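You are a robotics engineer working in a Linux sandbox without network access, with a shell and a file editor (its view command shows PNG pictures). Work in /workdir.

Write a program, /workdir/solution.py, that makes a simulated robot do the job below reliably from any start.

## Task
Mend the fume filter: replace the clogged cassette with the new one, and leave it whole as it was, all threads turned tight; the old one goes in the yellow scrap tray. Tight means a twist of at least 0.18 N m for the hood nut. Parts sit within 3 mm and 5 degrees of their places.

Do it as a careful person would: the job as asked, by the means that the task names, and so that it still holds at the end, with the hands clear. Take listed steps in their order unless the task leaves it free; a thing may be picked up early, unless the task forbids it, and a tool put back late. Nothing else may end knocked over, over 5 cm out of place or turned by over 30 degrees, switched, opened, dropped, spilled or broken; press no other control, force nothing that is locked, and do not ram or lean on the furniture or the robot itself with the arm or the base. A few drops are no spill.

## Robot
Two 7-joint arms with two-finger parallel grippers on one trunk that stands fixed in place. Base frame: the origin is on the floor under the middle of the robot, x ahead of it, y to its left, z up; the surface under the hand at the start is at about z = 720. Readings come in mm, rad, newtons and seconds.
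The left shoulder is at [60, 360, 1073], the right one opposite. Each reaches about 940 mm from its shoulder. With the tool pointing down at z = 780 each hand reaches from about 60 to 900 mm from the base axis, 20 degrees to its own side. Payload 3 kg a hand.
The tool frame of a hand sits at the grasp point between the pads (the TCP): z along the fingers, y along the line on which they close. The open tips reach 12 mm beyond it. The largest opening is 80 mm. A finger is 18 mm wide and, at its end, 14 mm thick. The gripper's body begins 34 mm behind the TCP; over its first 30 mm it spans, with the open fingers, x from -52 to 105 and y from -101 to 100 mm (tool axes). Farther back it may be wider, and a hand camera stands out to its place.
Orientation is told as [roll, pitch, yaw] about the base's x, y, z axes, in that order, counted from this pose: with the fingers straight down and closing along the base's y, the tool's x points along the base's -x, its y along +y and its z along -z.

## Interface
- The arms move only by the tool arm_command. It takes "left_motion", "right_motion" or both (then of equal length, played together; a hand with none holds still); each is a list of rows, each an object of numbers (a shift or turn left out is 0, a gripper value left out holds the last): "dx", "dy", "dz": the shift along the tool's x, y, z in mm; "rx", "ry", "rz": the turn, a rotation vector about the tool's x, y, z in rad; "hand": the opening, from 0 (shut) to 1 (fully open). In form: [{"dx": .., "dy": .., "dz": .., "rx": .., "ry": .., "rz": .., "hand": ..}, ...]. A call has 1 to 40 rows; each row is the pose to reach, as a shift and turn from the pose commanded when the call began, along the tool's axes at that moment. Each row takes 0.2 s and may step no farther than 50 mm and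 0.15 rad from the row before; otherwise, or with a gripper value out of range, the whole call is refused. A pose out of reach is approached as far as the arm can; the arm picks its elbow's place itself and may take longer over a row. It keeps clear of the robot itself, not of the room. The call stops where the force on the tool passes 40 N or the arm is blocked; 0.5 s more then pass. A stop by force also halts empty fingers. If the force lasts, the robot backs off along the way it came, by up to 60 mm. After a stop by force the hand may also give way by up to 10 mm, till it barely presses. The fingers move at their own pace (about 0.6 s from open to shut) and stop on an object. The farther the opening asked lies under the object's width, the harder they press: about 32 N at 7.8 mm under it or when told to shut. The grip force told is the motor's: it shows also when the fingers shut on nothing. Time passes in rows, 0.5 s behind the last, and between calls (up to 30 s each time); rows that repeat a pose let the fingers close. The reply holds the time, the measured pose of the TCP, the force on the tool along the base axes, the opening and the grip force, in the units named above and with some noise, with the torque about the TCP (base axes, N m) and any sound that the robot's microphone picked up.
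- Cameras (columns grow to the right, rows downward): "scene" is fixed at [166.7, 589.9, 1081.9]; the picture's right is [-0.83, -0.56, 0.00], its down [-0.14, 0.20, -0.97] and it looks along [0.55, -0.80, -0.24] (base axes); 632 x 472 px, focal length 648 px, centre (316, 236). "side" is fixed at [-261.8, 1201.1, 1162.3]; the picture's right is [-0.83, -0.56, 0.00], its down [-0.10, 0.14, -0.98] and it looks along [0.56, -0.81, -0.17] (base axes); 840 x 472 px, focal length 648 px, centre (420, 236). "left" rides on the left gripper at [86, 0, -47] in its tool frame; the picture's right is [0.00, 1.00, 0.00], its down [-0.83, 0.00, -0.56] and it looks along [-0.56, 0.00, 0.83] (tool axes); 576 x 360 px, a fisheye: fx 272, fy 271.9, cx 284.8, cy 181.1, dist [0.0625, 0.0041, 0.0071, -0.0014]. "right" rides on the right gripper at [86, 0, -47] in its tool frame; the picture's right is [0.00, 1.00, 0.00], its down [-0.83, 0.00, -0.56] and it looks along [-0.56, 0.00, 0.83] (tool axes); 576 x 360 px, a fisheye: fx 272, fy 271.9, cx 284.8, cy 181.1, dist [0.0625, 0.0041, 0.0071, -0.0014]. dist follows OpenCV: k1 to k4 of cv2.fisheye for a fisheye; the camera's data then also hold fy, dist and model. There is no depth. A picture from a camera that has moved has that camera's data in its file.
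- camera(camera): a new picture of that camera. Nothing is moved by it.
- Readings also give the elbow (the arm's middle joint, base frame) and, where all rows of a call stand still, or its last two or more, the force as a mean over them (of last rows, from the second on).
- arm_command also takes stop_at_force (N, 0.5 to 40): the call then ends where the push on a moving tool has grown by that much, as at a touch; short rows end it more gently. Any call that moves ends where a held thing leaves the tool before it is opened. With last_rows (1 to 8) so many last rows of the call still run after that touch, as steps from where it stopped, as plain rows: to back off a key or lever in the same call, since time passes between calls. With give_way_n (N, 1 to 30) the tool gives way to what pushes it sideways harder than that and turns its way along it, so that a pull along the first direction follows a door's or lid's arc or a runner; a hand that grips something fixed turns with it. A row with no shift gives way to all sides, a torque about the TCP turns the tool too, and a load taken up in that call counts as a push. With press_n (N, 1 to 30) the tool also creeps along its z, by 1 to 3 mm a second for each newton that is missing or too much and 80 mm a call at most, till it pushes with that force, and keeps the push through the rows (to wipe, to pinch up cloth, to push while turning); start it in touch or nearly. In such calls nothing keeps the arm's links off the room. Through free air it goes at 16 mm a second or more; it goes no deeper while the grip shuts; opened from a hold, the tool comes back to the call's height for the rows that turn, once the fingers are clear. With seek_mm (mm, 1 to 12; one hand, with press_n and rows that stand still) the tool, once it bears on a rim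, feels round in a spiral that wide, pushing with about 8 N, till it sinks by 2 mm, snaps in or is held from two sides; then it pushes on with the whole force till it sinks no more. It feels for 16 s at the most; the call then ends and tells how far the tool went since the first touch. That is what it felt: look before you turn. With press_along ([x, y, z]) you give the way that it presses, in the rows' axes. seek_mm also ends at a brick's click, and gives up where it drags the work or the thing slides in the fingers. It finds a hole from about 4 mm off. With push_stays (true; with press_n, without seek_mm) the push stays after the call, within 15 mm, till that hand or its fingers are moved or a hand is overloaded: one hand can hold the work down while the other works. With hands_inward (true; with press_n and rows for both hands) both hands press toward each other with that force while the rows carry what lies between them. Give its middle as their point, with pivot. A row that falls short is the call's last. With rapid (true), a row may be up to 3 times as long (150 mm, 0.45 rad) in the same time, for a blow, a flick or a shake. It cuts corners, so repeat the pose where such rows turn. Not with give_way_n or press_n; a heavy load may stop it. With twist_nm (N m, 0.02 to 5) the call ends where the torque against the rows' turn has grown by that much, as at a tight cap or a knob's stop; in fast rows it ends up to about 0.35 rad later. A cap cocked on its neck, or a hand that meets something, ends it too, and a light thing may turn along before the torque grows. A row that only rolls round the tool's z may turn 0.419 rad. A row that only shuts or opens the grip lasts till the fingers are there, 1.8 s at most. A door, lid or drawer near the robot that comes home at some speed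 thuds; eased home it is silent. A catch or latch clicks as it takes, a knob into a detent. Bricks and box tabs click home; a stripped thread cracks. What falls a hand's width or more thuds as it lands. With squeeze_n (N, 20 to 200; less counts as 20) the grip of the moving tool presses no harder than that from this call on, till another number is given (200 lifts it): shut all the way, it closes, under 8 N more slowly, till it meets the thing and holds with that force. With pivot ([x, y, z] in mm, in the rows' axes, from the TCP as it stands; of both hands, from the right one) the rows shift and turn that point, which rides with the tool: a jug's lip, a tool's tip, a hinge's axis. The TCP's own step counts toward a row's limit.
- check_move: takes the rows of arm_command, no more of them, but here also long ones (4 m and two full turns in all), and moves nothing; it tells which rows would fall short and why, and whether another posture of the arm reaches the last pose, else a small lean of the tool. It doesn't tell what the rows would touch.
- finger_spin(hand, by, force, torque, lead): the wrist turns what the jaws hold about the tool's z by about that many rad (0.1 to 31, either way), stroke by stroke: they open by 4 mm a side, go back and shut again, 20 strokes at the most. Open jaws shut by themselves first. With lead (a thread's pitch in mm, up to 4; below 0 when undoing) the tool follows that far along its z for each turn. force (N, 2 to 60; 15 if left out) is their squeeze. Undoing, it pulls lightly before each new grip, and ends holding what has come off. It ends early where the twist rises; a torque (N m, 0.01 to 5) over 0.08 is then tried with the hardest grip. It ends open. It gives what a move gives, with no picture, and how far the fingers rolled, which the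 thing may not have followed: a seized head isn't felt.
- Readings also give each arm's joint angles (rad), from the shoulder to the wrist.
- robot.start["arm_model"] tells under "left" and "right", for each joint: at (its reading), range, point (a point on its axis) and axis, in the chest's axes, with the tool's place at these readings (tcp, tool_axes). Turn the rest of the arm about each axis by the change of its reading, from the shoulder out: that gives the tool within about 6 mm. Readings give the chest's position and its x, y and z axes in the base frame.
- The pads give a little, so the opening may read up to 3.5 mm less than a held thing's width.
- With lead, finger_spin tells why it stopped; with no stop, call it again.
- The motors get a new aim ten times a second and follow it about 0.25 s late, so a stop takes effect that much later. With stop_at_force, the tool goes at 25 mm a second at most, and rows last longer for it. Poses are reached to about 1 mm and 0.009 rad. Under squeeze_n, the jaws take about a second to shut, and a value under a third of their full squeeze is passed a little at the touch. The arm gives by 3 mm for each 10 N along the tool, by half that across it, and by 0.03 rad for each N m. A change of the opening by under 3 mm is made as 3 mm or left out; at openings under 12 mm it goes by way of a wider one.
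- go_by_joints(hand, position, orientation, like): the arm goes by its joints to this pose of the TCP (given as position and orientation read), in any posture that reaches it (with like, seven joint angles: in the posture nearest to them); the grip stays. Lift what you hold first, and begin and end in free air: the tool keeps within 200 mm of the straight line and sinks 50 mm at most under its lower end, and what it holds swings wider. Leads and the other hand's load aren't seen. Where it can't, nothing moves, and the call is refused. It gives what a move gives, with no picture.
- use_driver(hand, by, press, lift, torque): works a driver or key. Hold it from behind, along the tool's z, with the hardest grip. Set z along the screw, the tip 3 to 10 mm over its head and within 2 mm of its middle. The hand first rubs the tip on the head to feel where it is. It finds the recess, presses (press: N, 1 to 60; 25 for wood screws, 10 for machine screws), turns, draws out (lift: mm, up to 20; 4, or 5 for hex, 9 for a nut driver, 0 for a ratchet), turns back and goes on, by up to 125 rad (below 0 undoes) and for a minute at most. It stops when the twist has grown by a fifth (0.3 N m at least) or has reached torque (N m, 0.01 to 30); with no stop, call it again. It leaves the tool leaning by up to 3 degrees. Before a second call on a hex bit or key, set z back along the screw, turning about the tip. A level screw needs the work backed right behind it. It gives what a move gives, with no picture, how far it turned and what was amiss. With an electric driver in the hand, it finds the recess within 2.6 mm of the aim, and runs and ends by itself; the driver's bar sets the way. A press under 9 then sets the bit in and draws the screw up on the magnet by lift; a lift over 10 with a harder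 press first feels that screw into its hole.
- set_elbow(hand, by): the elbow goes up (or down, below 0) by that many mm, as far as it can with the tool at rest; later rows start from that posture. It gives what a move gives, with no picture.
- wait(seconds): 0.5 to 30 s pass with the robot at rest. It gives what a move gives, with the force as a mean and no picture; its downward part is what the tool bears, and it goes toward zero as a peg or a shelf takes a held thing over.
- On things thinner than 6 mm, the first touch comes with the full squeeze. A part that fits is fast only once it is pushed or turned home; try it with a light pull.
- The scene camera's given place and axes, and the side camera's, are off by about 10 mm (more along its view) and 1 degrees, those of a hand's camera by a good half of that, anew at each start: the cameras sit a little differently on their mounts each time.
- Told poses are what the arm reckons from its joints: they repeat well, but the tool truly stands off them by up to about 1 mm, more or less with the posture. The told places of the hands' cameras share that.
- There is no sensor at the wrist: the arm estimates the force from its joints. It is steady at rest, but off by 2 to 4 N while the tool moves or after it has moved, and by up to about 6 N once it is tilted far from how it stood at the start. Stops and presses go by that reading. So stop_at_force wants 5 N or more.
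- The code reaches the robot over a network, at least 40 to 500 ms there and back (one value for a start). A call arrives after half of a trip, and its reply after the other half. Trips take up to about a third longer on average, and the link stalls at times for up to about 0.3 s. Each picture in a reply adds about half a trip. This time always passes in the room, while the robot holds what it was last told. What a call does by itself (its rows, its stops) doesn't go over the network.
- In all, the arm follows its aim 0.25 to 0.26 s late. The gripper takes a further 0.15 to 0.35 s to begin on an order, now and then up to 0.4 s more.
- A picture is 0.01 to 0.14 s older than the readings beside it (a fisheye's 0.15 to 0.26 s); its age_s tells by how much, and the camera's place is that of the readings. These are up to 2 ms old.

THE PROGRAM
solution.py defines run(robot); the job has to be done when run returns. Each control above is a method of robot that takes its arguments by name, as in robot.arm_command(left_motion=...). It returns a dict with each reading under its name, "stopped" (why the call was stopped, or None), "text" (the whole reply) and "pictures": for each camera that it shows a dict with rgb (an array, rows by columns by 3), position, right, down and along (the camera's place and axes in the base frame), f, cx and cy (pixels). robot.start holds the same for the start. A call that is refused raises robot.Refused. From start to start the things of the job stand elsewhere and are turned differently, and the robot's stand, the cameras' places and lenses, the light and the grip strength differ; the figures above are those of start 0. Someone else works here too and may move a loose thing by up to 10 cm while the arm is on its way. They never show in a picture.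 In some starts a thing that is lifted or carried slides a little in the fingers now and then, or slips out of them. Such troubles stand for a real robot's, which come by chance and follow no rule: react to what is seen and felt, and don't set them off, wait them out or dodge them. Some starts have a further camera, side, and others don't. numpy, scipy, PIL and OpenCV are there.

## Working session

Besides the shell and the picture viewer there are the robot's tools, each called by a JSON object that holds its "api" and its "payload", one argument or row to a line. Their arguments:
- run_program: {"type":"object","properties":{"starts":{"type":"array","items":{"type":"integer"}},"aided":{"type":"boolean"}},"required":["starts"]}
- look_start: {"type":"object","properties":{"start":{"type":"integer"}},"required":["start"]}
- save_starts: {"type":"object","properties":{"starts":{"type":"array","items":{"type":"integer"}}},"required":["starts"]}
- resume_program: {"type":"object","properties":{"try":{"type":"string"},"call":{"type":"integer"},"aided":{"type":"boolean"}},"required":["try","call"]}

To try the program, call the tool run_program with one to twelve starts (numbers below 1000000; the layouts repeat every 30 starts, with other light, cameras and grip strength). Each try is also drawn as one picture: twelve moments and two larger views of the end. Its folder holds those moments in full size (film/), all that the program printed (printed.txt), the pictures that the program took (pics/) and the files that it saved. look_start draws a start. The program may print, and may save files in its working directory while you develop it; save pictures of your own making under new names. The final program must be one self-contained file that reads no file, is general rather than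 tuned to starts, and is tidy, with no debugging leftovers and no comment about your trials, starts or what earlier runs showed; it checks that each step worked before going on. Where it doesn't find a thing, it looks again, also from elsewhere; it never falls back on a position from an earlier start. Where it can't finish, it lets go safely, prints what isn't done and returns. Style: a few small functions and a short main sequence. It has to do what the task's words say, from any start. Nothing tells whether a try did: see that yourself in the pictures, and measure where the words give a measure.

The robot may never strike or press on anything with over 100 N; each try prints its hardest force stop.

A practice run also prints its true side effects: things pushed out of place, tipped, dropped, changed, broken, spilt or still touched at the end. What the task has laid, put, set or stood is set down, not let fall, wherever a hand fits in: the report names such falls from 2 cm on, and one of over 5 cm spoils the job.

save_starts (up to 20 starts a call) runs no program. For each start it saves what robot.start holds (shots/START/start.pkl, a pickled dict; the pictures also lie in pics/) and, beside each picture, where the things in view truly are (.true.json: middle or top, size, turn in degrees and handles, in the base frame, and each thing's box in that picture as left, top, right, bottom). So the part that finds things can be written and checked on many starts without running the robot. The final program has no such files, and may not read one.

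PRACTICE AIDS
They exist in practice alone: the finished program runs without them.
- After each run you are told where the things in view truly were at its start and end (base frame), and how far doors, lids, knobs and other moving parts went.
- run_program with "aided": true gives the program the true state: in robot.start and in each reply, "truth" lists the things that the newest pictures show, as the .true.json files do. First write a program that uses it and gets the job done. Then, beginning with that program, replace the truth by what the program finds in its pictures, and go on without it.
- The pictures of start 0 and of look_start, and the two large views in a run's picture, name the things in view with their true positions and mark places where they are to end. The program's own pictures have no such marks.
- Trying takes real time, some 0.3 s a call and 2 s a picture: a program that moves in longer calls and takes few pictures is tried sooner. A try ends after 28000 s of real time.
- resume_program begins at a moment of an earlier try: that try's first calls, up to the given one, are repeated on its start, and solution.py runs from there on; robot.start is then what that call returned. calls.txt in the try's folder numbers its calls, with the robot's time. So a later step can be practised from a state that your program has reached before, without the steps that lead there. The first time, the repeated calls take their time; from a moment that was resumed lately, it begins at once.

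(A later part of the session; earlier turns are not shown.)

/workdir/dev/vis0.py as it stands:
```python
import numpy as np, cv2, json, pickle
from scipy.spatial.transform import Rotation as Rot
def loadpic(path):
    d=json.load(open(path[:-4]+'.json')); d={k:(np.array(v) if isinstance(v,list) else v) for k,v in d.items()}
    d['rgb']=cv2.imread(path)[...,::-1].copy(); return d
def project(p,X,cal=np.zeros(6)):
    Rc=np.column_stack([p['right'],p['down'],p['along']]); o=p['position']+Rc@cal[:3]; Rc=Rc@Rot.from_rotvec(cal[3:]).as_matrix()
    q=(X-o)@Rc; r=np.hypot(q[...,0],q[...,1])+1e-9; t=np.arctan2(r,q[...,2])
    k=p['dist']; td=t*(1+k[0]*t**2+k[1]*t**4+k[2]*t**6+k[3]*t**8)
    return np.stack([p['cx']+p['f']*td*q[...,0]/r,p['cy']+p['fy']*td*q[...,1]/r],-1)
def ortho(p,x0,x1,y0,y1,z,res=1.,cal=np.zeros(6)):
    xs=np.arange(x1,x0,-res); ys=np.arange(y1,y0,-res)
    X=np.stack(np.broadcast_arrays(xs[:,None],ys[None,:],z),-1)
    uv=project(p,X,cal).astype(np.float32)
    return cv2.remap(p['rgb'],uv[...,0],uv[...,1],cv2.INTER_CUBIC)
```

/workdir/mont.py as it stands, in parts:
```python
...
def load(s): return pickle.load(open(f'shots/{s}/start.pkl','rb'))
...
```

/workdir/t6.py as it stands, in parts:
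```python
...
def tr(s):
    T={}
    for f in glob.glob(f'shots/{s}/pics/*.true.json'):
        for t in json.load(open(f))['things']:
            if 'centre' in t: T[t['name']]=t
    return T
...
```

```bash
cd /workdir; cut -c1-200 runs/016_start26/log.txt | grep -v "search z" | sed -n '1,175p'
```

```text
  29.4 #21 mount 10 [4.61 3.32 0.83 -0.24 0.27 -0.21] filter [825.7 168.7 720.0][0.0 0.0 90.0]
  31.1 #23   locate scrap tray [740.9 -69.2 745.0][0.0 0.0 66.1] est-true [0.9 -1.2 0.5] dyaw 0.1 tilt 0
  64.6 #42 mount 12 [-1.44 -0.45 -0.52 -0.13 -0.10 -0.03] filter [825.9 170.2 720.0][0.0 0.0 89.9]
  66.3 #44   locate new cassette [711.6 334.9 740.0][0.0 0.0 29.0] est-true [1.6 0.9 0.0] dyaw 0.0 tilt 0
  66.3 #44 ===== park hood nut
  66.3 #44 carry left grip [0.0 0.0 0.0][0.0 0.0 -150.0] goal [831.2 320.2 735.0][0.0 0.0 59.9] ease 10.0 g
  79.9 #48   locate hood nut [826.0 236.3 853.0][0.0 0.0 89.9] est-true [1.0 0.3 0.5] dyaw -0.1 tilt 0
  84.0 #51   lower False off [0.2 -0.7 0.4] F[-0.9 -0.8 1.6] M[0.10 0.01 -0.01] w 48.9 
 152.5 #53   spin -31 rolled -15.359 6  [825.1 236.4 856.0][0.0 -0.4 99.6] [(70, 848), (-90, 845)] 
 214.6 #54   spin -31 rolled -12.566 5  [825.1 236.6 857.8][0.3 0.2 99.8] [(70, 850), (-90, 845)] 
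 274.3 #55   spin -31 rolled -12.566 5 it has come off its thread and is still  [824.8 236.3 865.2][-0.3 0.3 100.1] [(70, 857), (-90, 845)] 
 275.7 #56   taken F[-2.4 -1.6 -0.6] M[0.19 -0.22 -0.34] w 24.8 est-true [-0.3 0.3 1.4] dyaw 0.1 tilt 1
 285.4 #61    refine 0.55 [-5.4 1.2 1.9 -0.0 -0.0 -0.0]
 286.6 #62   hold_over slide 5.9 hold [-5.4 1.2 1.9][0.0 0.0 150.0] est-true [1.2 4.9 2.8] dyaw -0.2 tilt 1
 289.5 #63   lower True off [1.0 -0.1 12.9] F[0.7 -1.8 2.1] M[0.06 0.18 0.00] w 24.8 est-true [1.2 5.1 2.4] dyaw -0.3 tilt 1
 293.4 #67   locate hood nut [831.4 315.1 735.0][0.0 0.0 59.7] est-true [1.4 0.1 0.5] dyaw -0.3 tilt 0
 293.4 #67 ===== park hood nut
 293.4 #67 carry left grip [0.0 0.0 0.0][0.0 0.0 -150.0] goal [811.4 390.3 735.0][0.0 0.0 119.9] ease 0.4 g
 300.9 #72   locate hood nut [825.9 104.4 853.0][0.0 0.0 89.9] est-true [0.9 0.4 0.5] dyaw -0.1 tilt 0
 302.2 #73 !! Mishap the left hand did not get where it was sent in go
 302.2 #73 --- recover hood nut
 305.3 #77   locate hood nut [825.9 104.5 853.0][0.0 0.0 89.9] est-true [0.9 0.5 0.5] dyaw -0.1 tilt 0
 305.3 #77 carry left grip [0.0 0.0 0.0][0.0 0.0 -150.0] goal [811.4 390.3 735.0][0.0 0.0 119.9] ease 0.4 g
 309.9 #81   locate hood nut [825.9 104.3 853.0][0.0 0.0 89.9] est-true [0.9 0.3 0.5] dyaw -0.1 tilt 0
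 311.3 #82 !! Mishap the left hand did not get where it was sent in go
 311.3 #82 --- recover hood nut
 314.5 #86   locate hood nut [826.1 104.4 853.0][0.0 0.0 89.9] est-true [1.1 0.4 0.5] dyaw -0.1 tilt 0
 314.5 #86 carry left grip [0.0 0.0 0.0][0.0 0.0 -150.0] goal [811.4 390.3 735.0][0.0 0.0 119.9] ease 0.2 g
 319.3 #90   locate hood nut [826.1 104.3 853.0][0.0 0.0 89.9] est-true [1.1 0.3 0.5] dyaw -0.1 tilt 0
 320.6 #91 !! Mishap the left hand did not get where it was sent in go
 320.6 #91 --- recover hood nut
 322.9 #94   locate hood nut [826.1 104.4 853.0][0.0 0.0 89.9] est-true [1.1 0.4 0.5] dyaw -0.1 tilt 0
 322.9 #94 carry left grip [0.0 0.0 0.0][0.0 0.0 -150.0] goal [811.4 390.3 735.0][0.0 0.0 119.9] ease 0.2 g
 327.6 #98   locate hood nut [826.1 104.4 853.0][0.0 0.0 89.9] est-true [1.1 0.4 0.5] dyaw -0.1 tilt 0
 331.3 #101   lower False off [-0.9 0.3 29.5] F[-2.6 -0.5 1.2] M[-0.12 -0.01 -0.12] w 48.9 
 332.9 #102 !! Mishap the fingers missed the hood nut in take
 332.9 #102 --- recover hood nut
 336.1 #106   locate hood nut [826.0 104.4 853.0][0.0 0.0 89.9] est-true [1.0 0.4 0.5] dyaw -0.1 tilt 0
 336.1 #106 carry left grip [0.0 0.0 0.0][0.0 0.0 -150.0] goal [811.4 390.3 735.0][0.0 0.0 119.9] ease 0.3 g
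 340.8 #110   locate hood nut [826.2 104.4 853.0][0.0 0.0 89.9] est-true [1.2 0.4 0.5] dyaw -0.1 tilt 0
 345.4 #113   lower False off [-0.9 -0.3 0.8] F[-0.9 -0.8 0.2] M[0.00 -0.01 -0.07] w 48.9 
 417.5 #115   spin -31 rolled -6.109 8  [824.0 104.7 854.4][-0.5 -0.2 10.5] [(-120, 727), (-99, 846)] 
 486.1 #116   spin -31 rolled -5.847 7  [824.7 104.0 855.9][-0.3 0.4 -134.1] [(-120, 727), (-125, 847)] 
 609.4 #120   spin -31 rolled -16.057 6  [825.2 103.8 860.0][-0.6 -0.1 91.1] [(-120, 727), (-119, 850)] 
 654.5 #121   spin -31 rolled -9.25 4 it has come off its thread and is still  [825.1 105.1 867.7][-0.1 -0.3 80.3] [(-120, 727), (49, 858)] 
 656.1 #122   taken F[-1.5 -1.1 2.1] M[0.24 0.17 -0.20] w 24.8 est-true [0.1 0.9 2.8] dyaw 1.3 tilt 1
 662.9 #126    refine 0.58 [-1.8 0.5 -1.5 -0.0 -0.0 0.0]
 664.3 #127   hold_over slide 2.3 hold [-0.0 -0.0 0.0][0.0 0.0 150.0] est-true [0.7 -0.1 2.2] dyaw 0.8 tilt 1
 667.2 #128   lower True off [1.0 0.1 12.7] F[-1.6 -1.2 3.1] M[0.03 -0.01 -0.13] w 24.8 est-true [0.4 0.4 2.2] dyaw 0.8 tilt 0
 671.0 #132   locate hood nut [811.1 391.4 735.0][0.0 0.0 119.8] est-true [1.1 0.4 0.5] dyaw 0.8 tilt 0
 671.0 #132 ===== park inlet hood
 671.0 #132 carry left grip [0.0 0.0 15.0][0.0 0.0 180.0] goal [701.1 230.5 728.0][0.0 0.0 179.9] ease 10.0 g
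 679.7 #137   locate inlet hood [825.9 171.0 838.0][0.0 0.0 89.9] est-true [0.9 1.0 0.0] dyaw -0.1 tilt 0
 686.2 #140   lower False off [-0.4 -0.3 -0.2] F[-0.5 -0.3 1.8] M[0.01 0.11 -0.11] w 58.9 
 689.1 #142   taken F[0.3 1.2 2.5] M[-0.13 -0.05 -0.22] w 35.1 est-true [0.4 0.8 -0.6] dyaw -0.2 tilt 0
 695.2 #146    refine 0.45 [1.7 1.1 0.7 0.0 -0.5 0.7]
 696.7 #147   hold_over slide 2.4 hold [-0.0 -0.0 -15.0][0.0 0.0 -180.0] est-true [-1.1 -0.3 -0.5] dyaw -0.3 tilt 1
 699.8 #148   lower True off [1.2 -0.8 9.7] F[-1.1 -1.1 1.4] M[0.14 -0.07 0.00] w 35.1 est-true [-0.7 -0.3 -0.3] dyaw 0.2 tilt 0
 703.6 #152   locate inlet hood [702.0 230.7 728.0][0.0 0.0 -179.9] est-true [1.0 0.7 0.0] dyaw 0.1 tilt 0
 703.6 #152 ===== park fleece cassette
 703.6 #152 carry left grip [4.0 -0.0 -1.0][0.0 0.0 180.0] goal [701.5 450.5 740.0][0.0 0.0 179.9] ease 10.0 g
 713.5 #158   locate fleece cassette [826.7 170.2 830.0][0.0 0.0 89.8] est-true [0.7 0.2 0.0] dyaw -0.2 tilt 0
 719.5 #161   lower False off [-0.0 0.0 0.3] F[0.3 -0.1 2.6] M[0.05 0.23 0.14] w 79.9 
 723.6 #163   taken F[-0.5 -0.9 2.0] M[0.24 0.07 -0.26] w 55.4 est-true [0.3 0.7 -0.2] dyaw -0.3 tilt 0
 729.7 #167    refine 0.59 [1.1 0.4 0.2 0.0 0.0 0.2]
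 731.1 #168   hold_over slide 1.2 hold [4.0 -0.0 1.0][0.0 0.0 -180.0] est-true [-0.1 0.4 -0.3] dyaw -0.2 tilt 0
 734.1 #169   lower True off [-0.0 -0.5 10.0] F[-1.2 -0.1 2.0] M[0.04 -0.14 -0.24] w 55.4 est-true [-0.5 0.0 0.0] dyaw -0.2 tilt 0
 737.8 #173   locate fleece cassette [702.7 450.4 740.0][0.0 0.0 179.7] est-true [0.7 0.4 0.0] dyaw -0.3 tilt 0
 737.8 #173 ===== scrap clogged cassette
 748.3 #178   locate scrap tray [740.5 -69.2 745.0][0.0 0.0 66.2] est-true [0.5 -1.2 0.5] dyaw 0.2 tilt 0
 748.3 #178 carry left grip [4.0 -0.0 -1.0][0.0 0.0 180.0] goal [670.8 90.5 740.0][0.0 0.0 89.9] ease 10.0 g
 760.5 #184   locate clogged cassette [827.0 170.1 810.0][0.0 0.0 89.9] est-true [1.0 0.1 0.0] dyaw -0.1 tilt 0
 766.9 #187   lower False off [0.4 -0.3 -0.7] F[0.1 0.0 1.7] M[0.02 -0.04 -0.01] w 79.9 
 771.4 #189   taken F[-0.9 -1.2 0.9] M[0.26 0.04 -0.24] w 55.4 est-true [-0.3 0.1 -0.4] dyaw -0.1 tilt 0
 776.3 #193    refine 0.67 [-0.4 1.4 1.0 0.0 0.3 0.1]
 777.7 #194   hold_over slide 1.8 hold [4.0 -0.0 1.0][0.0 0.0 -180.0] est-true [0.4 0.2 -0.2] dyaw -0.1 tilt 0
 780.7 #195   lower True off [0.3 0.3 9.7] F[-0.8 -0.5 1.5] M[0.11 -0.11 -0.16] w 55.4 est-true [0.1 -0.2 -1.3] dyaw -0.1 tilt 0
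 784.5 #199   locate clogged cassette [671.8 91.2 740.0][0.0 0.0 89.8] est-true [0.8 0.2 0.0] dyaw -0.2 tilt 0
 784.5 #199 carry right grip [-4.0 0.0 -1.0][0.0 0.0 0.0] goal [740.5 -69.2 744.0][0.0 0.0 66.2] ease 10.0 g
 798.3 #206   locate clogged cassette [671.7 90.3 740.0][0.0 0.0 90.0] est-true [0.7 -0.7 0.0] dyaw 0.0 tilt 0
 803.3 #209   lower False off [0.2 0.9 -0.2] F[0.1 0.7 -1.4] M[-0.10 -0.06 0.07] w 79.9 
 809.2 #211   taken F[-0.3 0.7 -2.0] M[-0.10 -0.05 0.00] w 55.4 est-true [0.6 0.2 0.0] dyaw -0.2 tilt 0
 813.9 #215    refine 0.70 [-1.1 -1.0 -3.4 -0.0 1.6 -0.1]
 815.1 #216   hold_over slide 4.1 hold [2.9 -1.0 -2.4][-0.0 1.6 -0.1] est-true [1.3 -2.0 -0.1] dyaw 0.0 tilt 1
 818.0 #217   lower True off [0.3 -0.5 10.3] F[0.8 -0.2 -0.4] M[-0.23 -0.05 -0.09] w 55.1 est-true [0.7 -1.7 0.3] dyaw -0.5 tilt 0
 821.6 #221   locate clogged cassette [740.6 -68.9 744.0][0.0 0.0 66.7] est-true [1.6 -0.9 0.0] dyaw -0.3 tilt 0
 824.4 #223   locate scrap tray [740.6 -69.3 745.0][0.0 0.0 66.2] est-true [0.6 -1.3 0.5] dyaw 0.2 tilt 0
 824.4 #223 ===== refit new cassette
 824.4 #223 carry left grip [4.0 -0.0 -1.0][0.0 0.0 180.0] goal [825.9 170.2 810.0][0.0 0.0 89.9] ease 10.0 g
 840.3 #230   locate new cassette [710.9 334.3 740.0][0.0 0.0 28.9] est-true [0.9 0.3 0.0] dyaw -0.1 tilt 0
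 845.4 #233   lower False off [0.3 -0.3 0.2] F[-0.4 0.0 2.2] M[-0.01 0.06 -0.01] w 79.9 
 851.3 #235   taken F[0.3 -1.4 2.3] M[0.06 0.18 -0.19] w 55.4 est-true [0.7 0.2 -0.2] dyaw -0.1 tilt 0
 855.7 #239    refine 0.62 [0.4 1.2 -0.3 -0.0 0.5 0.0]
 857.1 #240   hold_over slide 1.5 hold [4.0 -0.0 1.0][0.0 0.0 -180.0] est-true [0.4 0.5 -0.2] dyaw -0.1 tilt 0
 865.0 #242   lower True off [0.1 -0.0 3.2] F[0.1 -0.2 1.9] M[-0.01 0.22 -0.03] w 55.4 est-true [-0.0 1.2 0.2] dyaw -0.1 tilt 0
 869.3 #246    refine 0.68 [-0.4 -0.8 0.4 0.3 -0.1 -0.1]
 869.3 #246   seated est-true [-0.1 1.2 0.0] dyaw -0.1 tilt 0 [(-61, 727), (-120, 727)]
 869.3 #246 ===== refit fleece cassette
 869.3 #246 carry left grip [4.0 -0.0 -1.0][0.0 0.0 180.0] goal [825.9 170.2 830.0][0.0 0.0 89.9] ease 10.0 g
 878.5 #252   locate fleece cassette [702.6 450.4 740.0][0.0 0.0 179.8] est-true [0.6 0.4 0.0] dyaw -0.2 tilt 0
 883.5 #255   lower False off [1.1 0.2 0.3] F[0.6 -1.1 4.0] M[0.19 -0.04 -0.01] w 79.9 
 889.4 #257   taken F[1.1 -0.5 2.5] M[0.16 0.27 -0.24] w 55.4 est-true [1.3 0.3 -0.8] dyaw -0.4 tilt 0
 894.6 #261    refine 0.59 [-1.5 1.2 0.4 -0.0 -0.3 -0.1]
 896.1 #262   hold_over slide 2.0 hold [4.0 -0.0 1.0][0.0 0.0 -180.0] est-true [0.7 -1.8 -0.2] dyaw -0.1 tilt 0
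 899.3 #263   lower True off [-0.1 -1.2 22.6] F[-2.8 -2.1 1.4] M[0.38 -0.07 -0.31] w 55.4 est-true [-0.2 -2.0 -0.4] dyaw -0.2 tilt 0
 918.1 #264   seek  [825.0 170.7 825.9][-0.1 -0.1 -88.1] [-0.9, -2.1, -2.7] F[9.3 0.7 4.7] M[0.13 -0.34 -1.63] w 55.4
 922.6 #268    refine 0.57 [-0.5 0.5 -0.8 -0.3 0.6 -0.5]
 922.6 #268   seated est-true [0.9 0.2 0.0] dyaw -0.1 tilt 0 [(-61, 727), (-120, 727)]
 922.6 #268 ===== refit inlet hood
 922.6 #268 carry left grip [0.0 0.0 15.0][0.0 0.0 180.0] goal [825.9 170.2 838.0][0.0 0.0 89.9] ease 10.0 g
 931.2 #274   locate inlet hood [701.7 230.9 728.0][0.0 0.0 -179.8] est-true [0.7 0.9 0.0] dyaw 0.2 tilt 0
 936.7 #277   lower False off [-0.1 0.2 0.0] F[0.8 -2.4 2.5] M[0.39 0.18 -0.10] w 58.3 
 941.9 #279   taken F[-1.2 -1.3 1.5] M[0.17 -0.18 -0.26] w 35.1 est-true [-0.1 0.3 -0.3] dyaw 0.1 tilt 0
 947.4 #283    refine 0.50 [-0.9 0.5 0.4 0.0 -0.5 -0.6]
 948.8 #284   hold_over slide 1.5 hold [-0.0 -0.0 -15.0][0.0 0.0 -180.0] est-true [0.4 -0.3 0.2] dyaw -0.0 tilt 0
 952.0 #285   lower False off [0.1 -0.0 2.8] F[-1.3 -1.2 4.5] M[0.21 0.14 0.03] w 35.1 est-true [-0.0 0.2 -0.2] dyaw -0.0 tilt 0
 955.2 #287   go short [826.0 170.2 917.8][-0.3 -0.1 -90.0] [826.0 170.7 914.9][-0.3 -0.1 -90.0]
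 956.3 #289    refine 0.62 [1.3 -1.0 0.7 0.1 0.7 -0.3]
 956.3 #289   seated est-true [-0.1 0.2 0.0] dyaw -0.1 tilt 0 [(-61, 727), (-120, 727)]
 956.3 #289 ===== refit hood nut
 956.3 #289 carry left grip [0.0 0.0 0.0][0.0 0.0 -150.0] goal [825.8 104.2 853.0][0.0 0.0 89.9] ease 0.5 g
 965.3 #294   locate hood nut [811.4 391.5 735.0][0.0 0.0 119.8] est-true [1.4 0.5 0.5] dyaw 0.8 tilt 0
 969.4 #297   lower False off [-0.7 -0.2 0.7] F[0.0 -1.0 1.5] M[0.01 0.20 -0.21] w 49.1 
 975.0 #299   taken F[0.0 -1.3 1.8] M[0.11 0.18 -0.35] w 24.8 est-true [0.7 -0.1 0.4] dyaw 0.7 tilt 0
 980.1 #303    refine 0.58 [-1.9 1.1 1.2 0.0 -0.0 -0.0]
 981.6 #304   hold_over slide 2.5 hold [-0.0 -0.0 0.0][0.0 0.0 150.0] est-true [-0.3 -0.5 0.3] dyaw 0.8 tilt 0
 983.3 #305   lower True off [-0.7 -0.3 9.2] F[-2.2 0.5 2.9] M[0.18 -0.01 -0.04] w 24.8 est-true [0.1 -0.1 0.7] dyaw 0.7 tilt 0
 986.9 #306   seek stopped in row 2 (left hand): it sank and bears again, or is held from two sides; the commanded pose is now the measured one [825.1 104.0 859.2][0.0 -0.1 -60.2] [0.0, 0.0, 0.0] F[-3
 990.9 #307   move {'press_n': 5} False [824.8 104.1 858.9][0.0 0.1 -175.0] F[-2.1 -1.4 6.0] M[0.12 -0.02 -0.18] w 24.8
 991.9 #308   move {'stop_at_force': 6} True [824.8 104.1 858.9][0.0 0.0 -174.9] F[-1.5 -2.8 4.0] M[0.20 -0.03 -0.23] w 24.8
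 994.8 #310 ===== refit hood nut
 994.8 #310 carry left grip [0.0 0.0 0.0][0.0 0.0 -150.0] goal [826.1 236.2 853.0][0.0 0.0 89.9] ease 6.9 g
1002.1 #315   locate hood nut [831.4 315.2 735.0][0.0 0.0 59.7] est-true [1.4 0.2 0.5] dyaw -0.3 tilt 0
1006.4 #318   lower False off [-0.1 0.1 0.2] F[-0.2 -0.4 2.1] M[0.20 0.10 -0.13] w 48.9 
1012.3 #320   taken F[-0.2 -0.2 0.1] M[-0.17 0.11 -0.30] w 24.8 est-true [0.4 0.5 -0.3] dyaw 0.5 tilt 0
1015.7 #324    refine 0.62 [-1.8 0.9 1.6 0.0 -0.0 0.0]
1017.0 #325   hold_over slide 2.5 hold [-0.0 -0.0 0.0][0.0 0.0 150.0] est-true [-0.2 0.3 0.1] dyaw -0.1 tilt 1
1018.8 #326   lower True off [-1.0 -0.1 9.4] F[-4.0 -1.9 3.5] M[0.03 -0.06 -0.06] w 24.8 est-true [0.1 0.1 0.9] dyaw -0.1 tilt 0
1036.0 #327   seek  [824.7 236.2 859.9][-0.4 0.0 -57.7] [-0.4, 0.1, 0.5] F[4.8 -0.4 1.5] M[-0.12 0.00 -0.17] w 24.8
1040.0 #328   move {'press_n': 5} False [825.2 236.2 859.1][-0.1 -0.4 -172.3] F[5.6 -1.6 5.1] M[0.10 -0.10 -0.35] w 24.8
1041.2 #329   move {'stop_at_force': 6} True [825.3 236.2 859.1][-0.1 -0.4 -172.2] F[2.9 -0.5 1.8] M[0.02 -0.04 -0.33] w 24.8
1043.6 #331 ===== g hood nut
1052.9 #335   lower False off [0.0 -0.2 0.0] F[0.2 -0.3 1.8] M[0.07 0.24 -0.10] w 48.9 
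1119.2 #336   spin 31 rolled 18.85 7  [825.5 235.8 851.6][0.9 0.1 149.3] [(155, 848), (155, 851)] 
1198.5 #339   spin 31 rolled 17.104 8 the twist at the wrist rose to the torqu [825.2 236.2 851.2][-0.3 0.3 -70.9] [(-130, 845), (155, 851)] 
1216.9 #344   spin 0.6 rolled 0.017 2 the twist at the wrist rose to the torqu [825.7 235.0 853.3][0.0 0.2 -57.7] [(-147, 845), (155, 851)] 
1219.5 #347    refine 0.71 [1.8 1.2 2.6 0.0 0.0 0.0]
1219.5 #347   seated est-true [1.1 0.2 0.5] dyaw 56.9 tilt 0 [(-147, 845), (155, 851)]
1219.5 #347 ===== g hood nut
1224.0 #349   go short [825.8 104.2 884.0][0.0 0.0 29.9] [824.8 106.1 882.5][0.2 0.3 29.7]
1227.3 #351   lower False off [0.1 0.1 0.3] F[-1.1 -0.8 1.9] M[-0.10 -0.08 -0.06] w 49.1 
1274.2 #352   spin 31 rolled 4.817 6 the force on the tool passed its limit a [825.1 103.8 852.4][-0.5 -0.2 58.4] [(-147, 845), (-122, 850)] 
1274.2 #352 !! Mishap turning a hood nut failed (the force on the tool passed its limit at 53 N (the readings are from after the stop); the commanded pose is now the measured one) in bears
1274.2 #352 --- recover hood nut
1277.8 #356   locate hood nut [825.5 103.4 859.0][0.0 0.0 -24.9] est-true [0.5 -0.6 1.5] dyaw -82.9 tilt 0
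1285.8 #360   lower False off [0.0 0.5 -0.2] F[-0.6 -1.7 2.4] M[0.17 -0.08 -0.22] w 49.4 
1296.4 #364   spin 31 rolled 1.501 2 the force on the tool passed its limit a [824.6 103.4 853.6][0.1 0.4 -131.6] [(-147, 845), (138, 850)] 
1296.4 #364 !! Mishap turning a hood nut failed (the force on the tool passed its limit at 40 N (the readings are from after the stop); the commanded pose is now the measured one) in bears
1296.4 #364 --- recover hood nut
1300.7 #368   locate hood nut [826.7 105.0 859.0][0.0 0.0 -24.9] est-true [1.7 1.0 1.5] dyaw 18.1 tilt 0
1309.0 #372   lower False off [-0.2 0.3 -0.5] F[1.2 -0.3 2.0] M[0.24 0.24 -0.14] w 48.9 
1412.3 #376   spin 31 rolled 17.104 6  [827.4 102.9 850.8][-0.2 1.3 148.1] [(-144, 845), (118, 847)] 
1487.3 #381   spin 31 rolled 6.562 4 the twist at the wrist rose to the torqu [825.0 104.0 852.4][0.8 0.9 -107.0] [(-144, 845), (-106, 845)] 
1505.2 #386   spin 0.6 rolled 0.017 2 the twist at the wrist rose to the torqu [825.2 104.5 854.1][0.0 0.1 -86.5] [(-144, 845), (-117, 845)] 
1508.2 #389    refine 0.71 [2.3 0.1 3.0 0.0 0.0 0.0]
1508.2 #389 !! Mishap the hood nut is not on its seat in check_seat
1508.2 #389 --- recover hood nut
1511.3 #392   locate hood nut [826.0 104.3 853.0][0.0 0.0 89.9] est-true [1.0 0.3 0.5] dyaw 26.9 tilt 0
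1516.3 #396   lower False off [0.7 0.4 30.4] F[-0.6 -1.9 1.5] M[0.20 -0.13 -0.16] w 48.9 
1519.6 #397   spin 31 rolled 0.0 0 the jaws are shut, and hold nothing [826.5 104.7 884.4][-0.1 -0.5 -60.1] [(-144, 845), (-117, 845)] 
1519.6 #397 !! Mishap turning a hood nut failed (the jaws are shut, and hold nothing) in bears
1519.6 #397 --- recover hood nut
1523.0 #401   locate hood nut [825.9 104.5 853.0][0.0 0.0 89.9] est-true [0.9 0.5 0.5] dyaw 26.9 tilt 0
1528.2 #404   lower False off [-0.1 0.4 0.4] F[-1.0 -2.1 1.8] M[0.32 0.08 0.05] w 48.9 
1540.8 #405   spin 31 rolled 0.0 2 the twist at the wrist rose to the torqu [825.0 104.3 854.0][-0.1 0.2 -61.0] [(-144, 845), (-121, 845)] 
```

View /workdir/runs/016_start20/film.png

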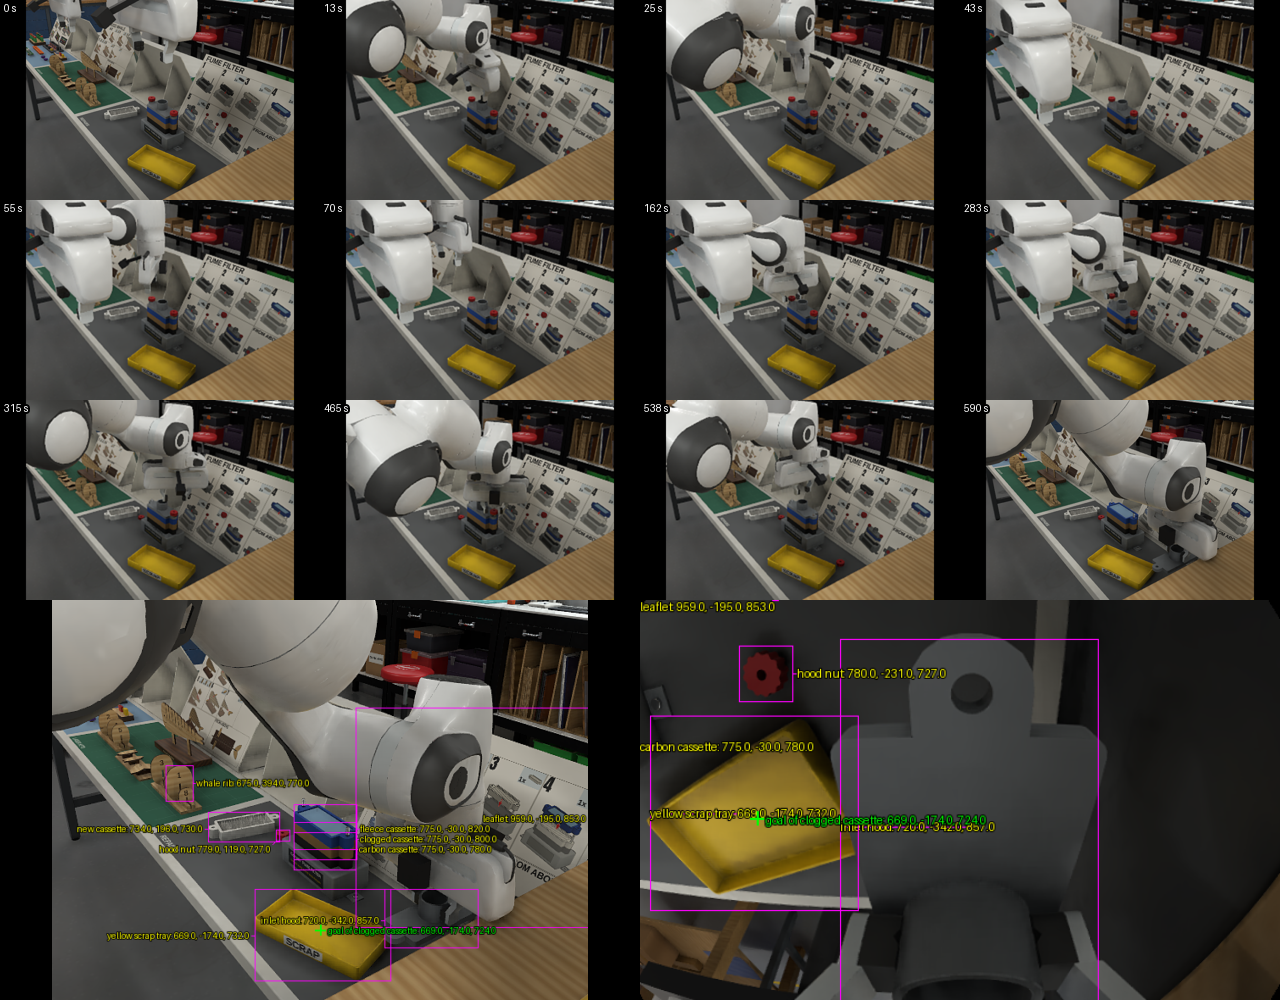

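```bash
cd /workdir; cat t6.py | head -30; ls shots/20 shots/20/pics; cat shots/20/pics/*scene*.true.json | head -c 3500; sed -n '70,76p;100,106p' runs/016_start26/calls.txt | cut -c1-400
```

```text
import sys,glob,pickle,json,time; sys.path.insert(0,'dev')
from vis0 import loadpic
exec(open('src/a_shapes.py').read()+open('src/b_vision.py').read())
def tr(s):
    T={}
    for f in glob.glob(f'shots/{s}/pics/*.true.json'):
        for t in json.load(open(f))['things']:
            if 'centre' in t: T[t['name']]=t
    return T
if __name__=='__main__':
  for s in range(30):
    d=pickle.load(open(f'shots/{s}/start.pkl','rb')); T=tr(s); f=np.array(T['inlet hood']['centre']); out=f'{s:2d} '
    for name,kind,z in (('new cassette',NEW,740),('yellow scrap tray',TRAY,745)):
        for side in ('left','right'):
            v=View(d['pictures'][side]); t0=time.time()
            P,sc=search(v,kind,pose(f[0]-70,f[1],z),420); t1=time.time()
            Q,e=refine(v,kind,P,[2,2,0,0,0,0.03])
            t=T[name]; out+='| %s %.2f %.2f d%4.0f %4.0f a%5.1f '%(side[0],sc,e,*(Q[:2,3]-t['centre'][:2]),(np.degrees(heading(Q))-t['yaw']+90)%180-90)
    print(out,'%.2f %.2f'%(t1-t0,time.time()-t1))
shots/20:
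pics
start.pkl

shots/20/pics:
000_left.json
000_left.png
000_left.true.json
000_right.json
000_right.png
000_right.true.json
000_scene.json
000_scene.png
000_scene.true.json
000_side.json
000_side.png
000_side.true.json
{"time_s": 0.0, "things": [{"name": "carbon cassette", "centre": [775.0, -30.0, 780.0], "size": [151.0, 56.0, 20.0], "yaw": -90.0, "tilt": 0, "foot_top_z": [770.0, 790.0], "box": [285, 274, 358, 318]}, {"name": "new cassette", "centre": [734.0, 196.0, 730.0], "size": [151.0, 56.0, 20.0], "yaw": 168.0, "tilt": 0, "foot_top_z": [720.0, 740.0], "box": [184, 250, 268, 285]}, {"name": "fleece cassette", "centre": [775.0, -30.0, 820.0], "size": [151.0, 56.0, 20.0], "yaw": -90.0, "tilt": 0, "foot_top_z": [810.0, 830.0], "box": [285, 251, 359, 294]}, {"name": "inlet hood", "centre": [775.0, -30.0, 847.0], "size": [151.0, 56.0, 34.0], "yaw": -90.0, "tilt": 0, "foot_top_z": [830.0, 864.0], "box": [285, 234, 359, 282]}, {"name": "hood nut", "centre": [775.0, 36.0, 845.0], "size": [26.0, 26.0, 15.0], "yaw": -90.0, "tilt": 0, "foot_top_z": [838.0, 853.0], "box": [288, 227, 305, 241]}, {"name": "hood nut", "centre": [775.0, -96.0, 845.0], "size": [26.0, 26.0, 15.0], "yaw": -90.0, "tilt": 0, "foot_top_z": [838.0, 853.0], "box": [339, 259, 358, 276]}, {"name": "clogged cassette", "centre": [775.0, -30.0, 800.0], "size": [151.0, 56.0, 20.0], "yaw": -90.0, "tilt": 0, "foot_top_z": [790.0, 810.0], "box": [285, 263, 359, 306]}, {"name": "yellow scrap tray", "top": [669.0, -174.0, 724.0], "size": [180.0, 90.0], "yaw": -70.0}, {"name": "whale rib", "centre": [675.0, 394.0, 770.0], "size": [4.0, 62.0, 83.0], "yaw": -90.0, "tilt": 0, "foot_top_z": [728.0, 811.0], "box": [134, 195, 166, 237]}, {"name": "whale rib", "centre": [674.0, 358.0, 750.0], "size": [4.0, 35.0, 44.0], "yaw":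 -90.0, "tilt": 2, "foot_top_z": [727.0, 772.0], "box": [149, 221, 168, 243]}, {"name": "whale rib", "centre": [675.0, 430.0, 757.0], "size": [4.0, 44.0, 58.0], "yaw": -90.0, "tilt": 0, "foot_top_z": [728.0, 786.0], "box": [132, 207, 152, 227]}, {"name": "yellow scrap tray", "centre": [669.0, -174.0, 732.0], "size": [190.0, 100.0, 25.0], "yaw": -70.0, "tilt": 0, "foot_top_z": [720.0, 745.0], "box": [239, 341, 400, 449]}]}70 299.8 s arm_command
71 300.9 s wait
72 300.9 s camera
73 302.2 s arm_command
74 303.4 s arm_command
75 304.2 s arm_command
76 305.3 s wait
100 330.5 s arm_command
101 331.3 s arm_command
102 332.9 s arm_command
103 334.3 s arm_command
104 335.1 s arm_command
105 336.1 s wait
106 336.2 s camera
```

```bash
cd /workdir; cat dev/vis0.py; cat m.py; python3 m.py v/a.png 2 1.3 shots/20/pics/000_scene.png shots/20/pics/000_right.png shots/20/pics/000_side.png shots/20/pics/000_left.png; python3 - <<'E'
import sys,pickle,numpy as np
from t6 import tr
for s in range(30):
    d=pickle.load(open(f'shots/{s}/start.pkl','rb')); T=tr(s); f=np.array(T['inlet hood']['centre'])
    def rl(p,sg): return 720-np.hypot(np.hypot(p[0]-60,p[1]-360*sg)-88,13)
    r=[max(rl(f+[0,dy,0],1),rl(f+[0,dy,0],-1)) for dy in (66,-66)]
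    print(s,f[:2],'reach %.0f %.0f'%tuple(r),'new',np.array(T['new cassette']['centre'][:2])-f[:2],'tray',np.array(T['yellow scrap tray']['centre'][:2])-f[:2],T['yellow scrap tray']['yaw'],'R',np.round(d['right_position']),'L',np.round(d['left_position']),np.round(d['pictures']['scene']['position']))
E
```

```text
import numpy as np, cv2, json, pickle
from scipy.spatial.transform import Rotation as Rot
def loadpic(path):
    d=json.load(open(path[:-4]+'.json')); d={k:(np.array(v) if isinstance(v,list) else v) for k,v in d.items()}
    d['rgb']=cv2.imread(path)[...,::-1].copy(); return d
def project(p,X,cal=np.zeros(6)):
    Rc=np.column_stack([p['right'],p['down'],p['along']]); o=p['position']+Rc@cal[:3]; Rc=Rc@Rot.from_rotvec(cal[3:]).as_matrix()
    q=(X-o)@Rc; r=np.hypot(q[...,0],q[...,1])+1e-9; t=np.arctan2(r,q[...,2])
    k=p['dist']; td=t*(1+k[0]*t**2+k[1]*t**4+k[2]*t**6+k[3]*t**8)
    return np.stack([p['cx']+p['f']*td*q[...,0]/r,p['cy']+p['fy']*td*q[...,1]/r],-1)
def ortho(p,x0,x1,y0,y1,z,res=1.,cal=np.zeros(6)):
    xs=np.arange(x1,x0,-res); ys=np.arange(y1,y0,-res)
    X=np.stack(np.broadcast_arrays(xs[:,None],ys[None,:],z),-1)
    uv=project(p,X,cal).astype(np.float32)
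    return cv2.remap(p['rgb'],uv[...,0],uv[...,1],cv2.INTER_CUBIC)
import sys,cv2,numpy as np,glob
# m.py out ncols scale files...
out,nc,sc=sys.argv[1],int(sys.argv[2]),float(sys.argv[3])
ims=[]
for f in sys.argv[4:]:
    im=cv2.resize(cv2.imread(f),None,fx=sc,fy=sc,interpolation=cv2.INTER_CUBIC if sc>1 else cv2.INTER_AREA)
    cv2.putText(im,f.split('/')[-1][:-4],(5,16),0,0.5,(0,255,0),1); ims.append(im)
h=max(i.shape[0] for i in ims); w=max(i.shape[1] for i in ims)
ims=[cv2.copyMakeBorder(i,0,h-i.shape[0],0,w-i.shape[1],0) for i in ims]
while len(ims)%nc: ims.append(ims[0]*0)
cv2.imwrite(out,np.vstack([np.hstack(ims[i:i+nc]) for i in range(0,len(ims),nc)]))
0 [725. -30.] reach 68 92 new [-91. 153.] tray [ -25. -236.] -88.0 R [ 496. -282. 1046.] L [ 609.  220. 1049.] [ 167.  590. 1082.]
1 [675.  20.] reach 135 117 new [-102.  272.] tray [   5. -234.] -99.0 R [ 492. -272. 1110.] L [ 597.  260. 1127.] [  44. -604. 1153.]
2 [725. -30.] reach 68 92 new [-104.  179.] tray [-118. -222.] -95.0 R [ 495. -306. 1043.] L [ 641.  256. 1101.] [ 147.  619. 1244.]
3 [775. 120.] reach 72 30 new [-60. 144.] tray [ -50. -233.] -87.0 R [ 520. -141. 1057.] L [ 536.  350. 1049.] [ 209. 1056. 1336.]
4 [675.  20.] reach 135 117 new [-71. 194.] tray [ -75. -221.] -123.0 R [ 618. -290. 1129.] L [ 512.  183. 1091.] [ 165. -707. 1161.]
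5 [725. 120.] reach 120 76 new [-88. 150.] tray [ -93. -190.] -75.0 R [ 595. -217. 1108.] L [ 509.  367. 1143.] [-121.  794. 1508.]
6 [725. 120.] reach 120 76 new [-89. 307.] tray [ -50. -204.] -114.0 R [ 643. -197. 1091.] L [ 478.  268. 1096.] [-113. 1336. 1706.]
7 [675.  70.] reach 153 97 new [-82. 177.] tray [-110. -187.] -114.0 R [ 490. -220. 1147.] L [ 541.  218. 1084.] [ 170. -672. 1183.]
8 [775.  20.] reach 42 27 new [ 17. 294.] tray [-122. -226.] -108.0 R [ 565. -320. 1115.] L [ 653.  231. 1085.] [ 239.  782. 1178.]
9 [675. 120.] reach 169 121 new [-106.  287.] tray [ -40. -230.] -87.0 R [ 675. -169. 1109.] L [ 445.  323. 1068.] [ 270. -591. 1278.]
10 [675.  70.] reach 153 97 new [-66. 172.] tray [-138. -244.] -98.0 R [ 595. -229. 1066.] L [ 618.  300. 1106.] [ 185. -676. 1249.]
11 [775.  70.] reach 59 9 new [-27. 212.] tray [ -23. -212.] -60.0 R [ 588. -199. 1090.] L [ 530.  269. 1137.] [ 361.  741. 1212.]
12 [775.  70.] reach 59 9 new [-69. 231.] tray [ -55. -259.] -92.0 R [ 582. -263. 1100.] L [ 463.  232. 1135.] [ 171.  698. 1112.]
13 [725. -30.] reach 68 92 new [-104.  166.] tray [-123. -187.] -95.0 R [ 579. -357. 1112.] L [ 576.  251. 1138.] [ 122. -720. 1187.]
14 [675. 170.] reach 180 142 new [-17. 285.] tray [ -46. -238.] -65.0 R [ 626.  -88. 1122.] L [ 525.  413. 1124.] [ 170.  934. 1154.]
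15 [675.  20.] reach 135 117 new [-97. 211.] tray [ -31. -252.] -119.0 R [ 569. -226. 1094.] L [ 530.  228. 1068.] [  83. -640. 1228.]
16 [675. 120.] reach 169 121 new [-82. 188.] tray [ -65. -207.] -67.0 R [ 558. -163. 1107.] L [ 537.  346. 1120.] [ 124. -561. 1189.]
17 [775.  70.] reach 59 9 new [-56. 176.] tray [   5. -226.] -85.0 R [ 644. -210. 1066.] L [ 501.  242. 1146.] [ -91.  864. 1254.]
18 [725.  20.] reach 89 72 new [-114.  188.] tray [ -14. -245.] -95.0 R [ 499. -173. 1094.] L [ 480.  202. 1089.] [ 172. -672. 1155.]
19 [725. 120.] reach 120 76 new [-108.  135.] tray [ -28. -243.] -107.0 R [ 568. -139. 1129.] L [ 580.  351. 1135.] [ 121.  697. 1126.]
20 [775. -30.] reach 23 46 new [-41. 226.] tray [-106. -144.] -70.0 R [ 553. -298. 1141.] L [ 555.  208. 1105.] [ 273. -734. 1274.]
21 [825. 170.] reach 33 1 new [-14. 309.] tray [-102. -253.] -102.0 R [ 676. -146. 1048.] L [ 464.  254. 1074.] [ 155.  866. 1089.]
22 [725. 120.] reach 120 76 new [-109.  184.] tray [ -50. -215.] -91.0 R [ 571. -123. 1146.] L [ 477.  334. 1131.] [ 213.  764. 1196.]
23 [725. 170.] reach 131 95 new [-21. 249.] tray [ -33. -214.] -103.0 R [ 527. -126. 1071.] L [ 533.  414. 1088.] [ 143.  796. 1264.]
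24 [775.  20.] reach 42 27 new [-58. 185.] tray [-114. -226.] -117.0 R [ 563. -301. 1079.] L [ 637.  213. 1065.] [ 314. 1091. 1201.]
25 [775.  70.] reach 59 9 new [-39. 229.] tray [ -53. -226.] -124.0 R [ 603. -157. 1048.] L [ 518.  214. 1088.] [ 207.  705. 1086.]
26 [825. 170.] reach 33 1 new [-115.  164.] tray [ -85. -238.] -114.0 R [ 662. -160. 1096.] L [ 545.  347. 1063.] [ 363.  846. 1058.]
27 [725.  20.] reach 89 72 new [-160.    9.] tray [  -3. -205.] -92.0 R [ 530. -194. 1126.] L [ 513.  270. 1044.] [  74. -953. 1291.]
28 [775.  20.] reach 42 27 new [-72. 226.] tray [ -69. -202.] -108.0 R [ 608. -299. 1088.] L [ 472.  241. 1138.] [ -76. -735. 1501.]
29 [775. 170.] reach 82 48 new [-41. 174.] tray [ -97. -184.] -81.0 R [ 540. -108. 1087.] L [ 433.  350. 1136.] [ 308.  839. 1248.]
```

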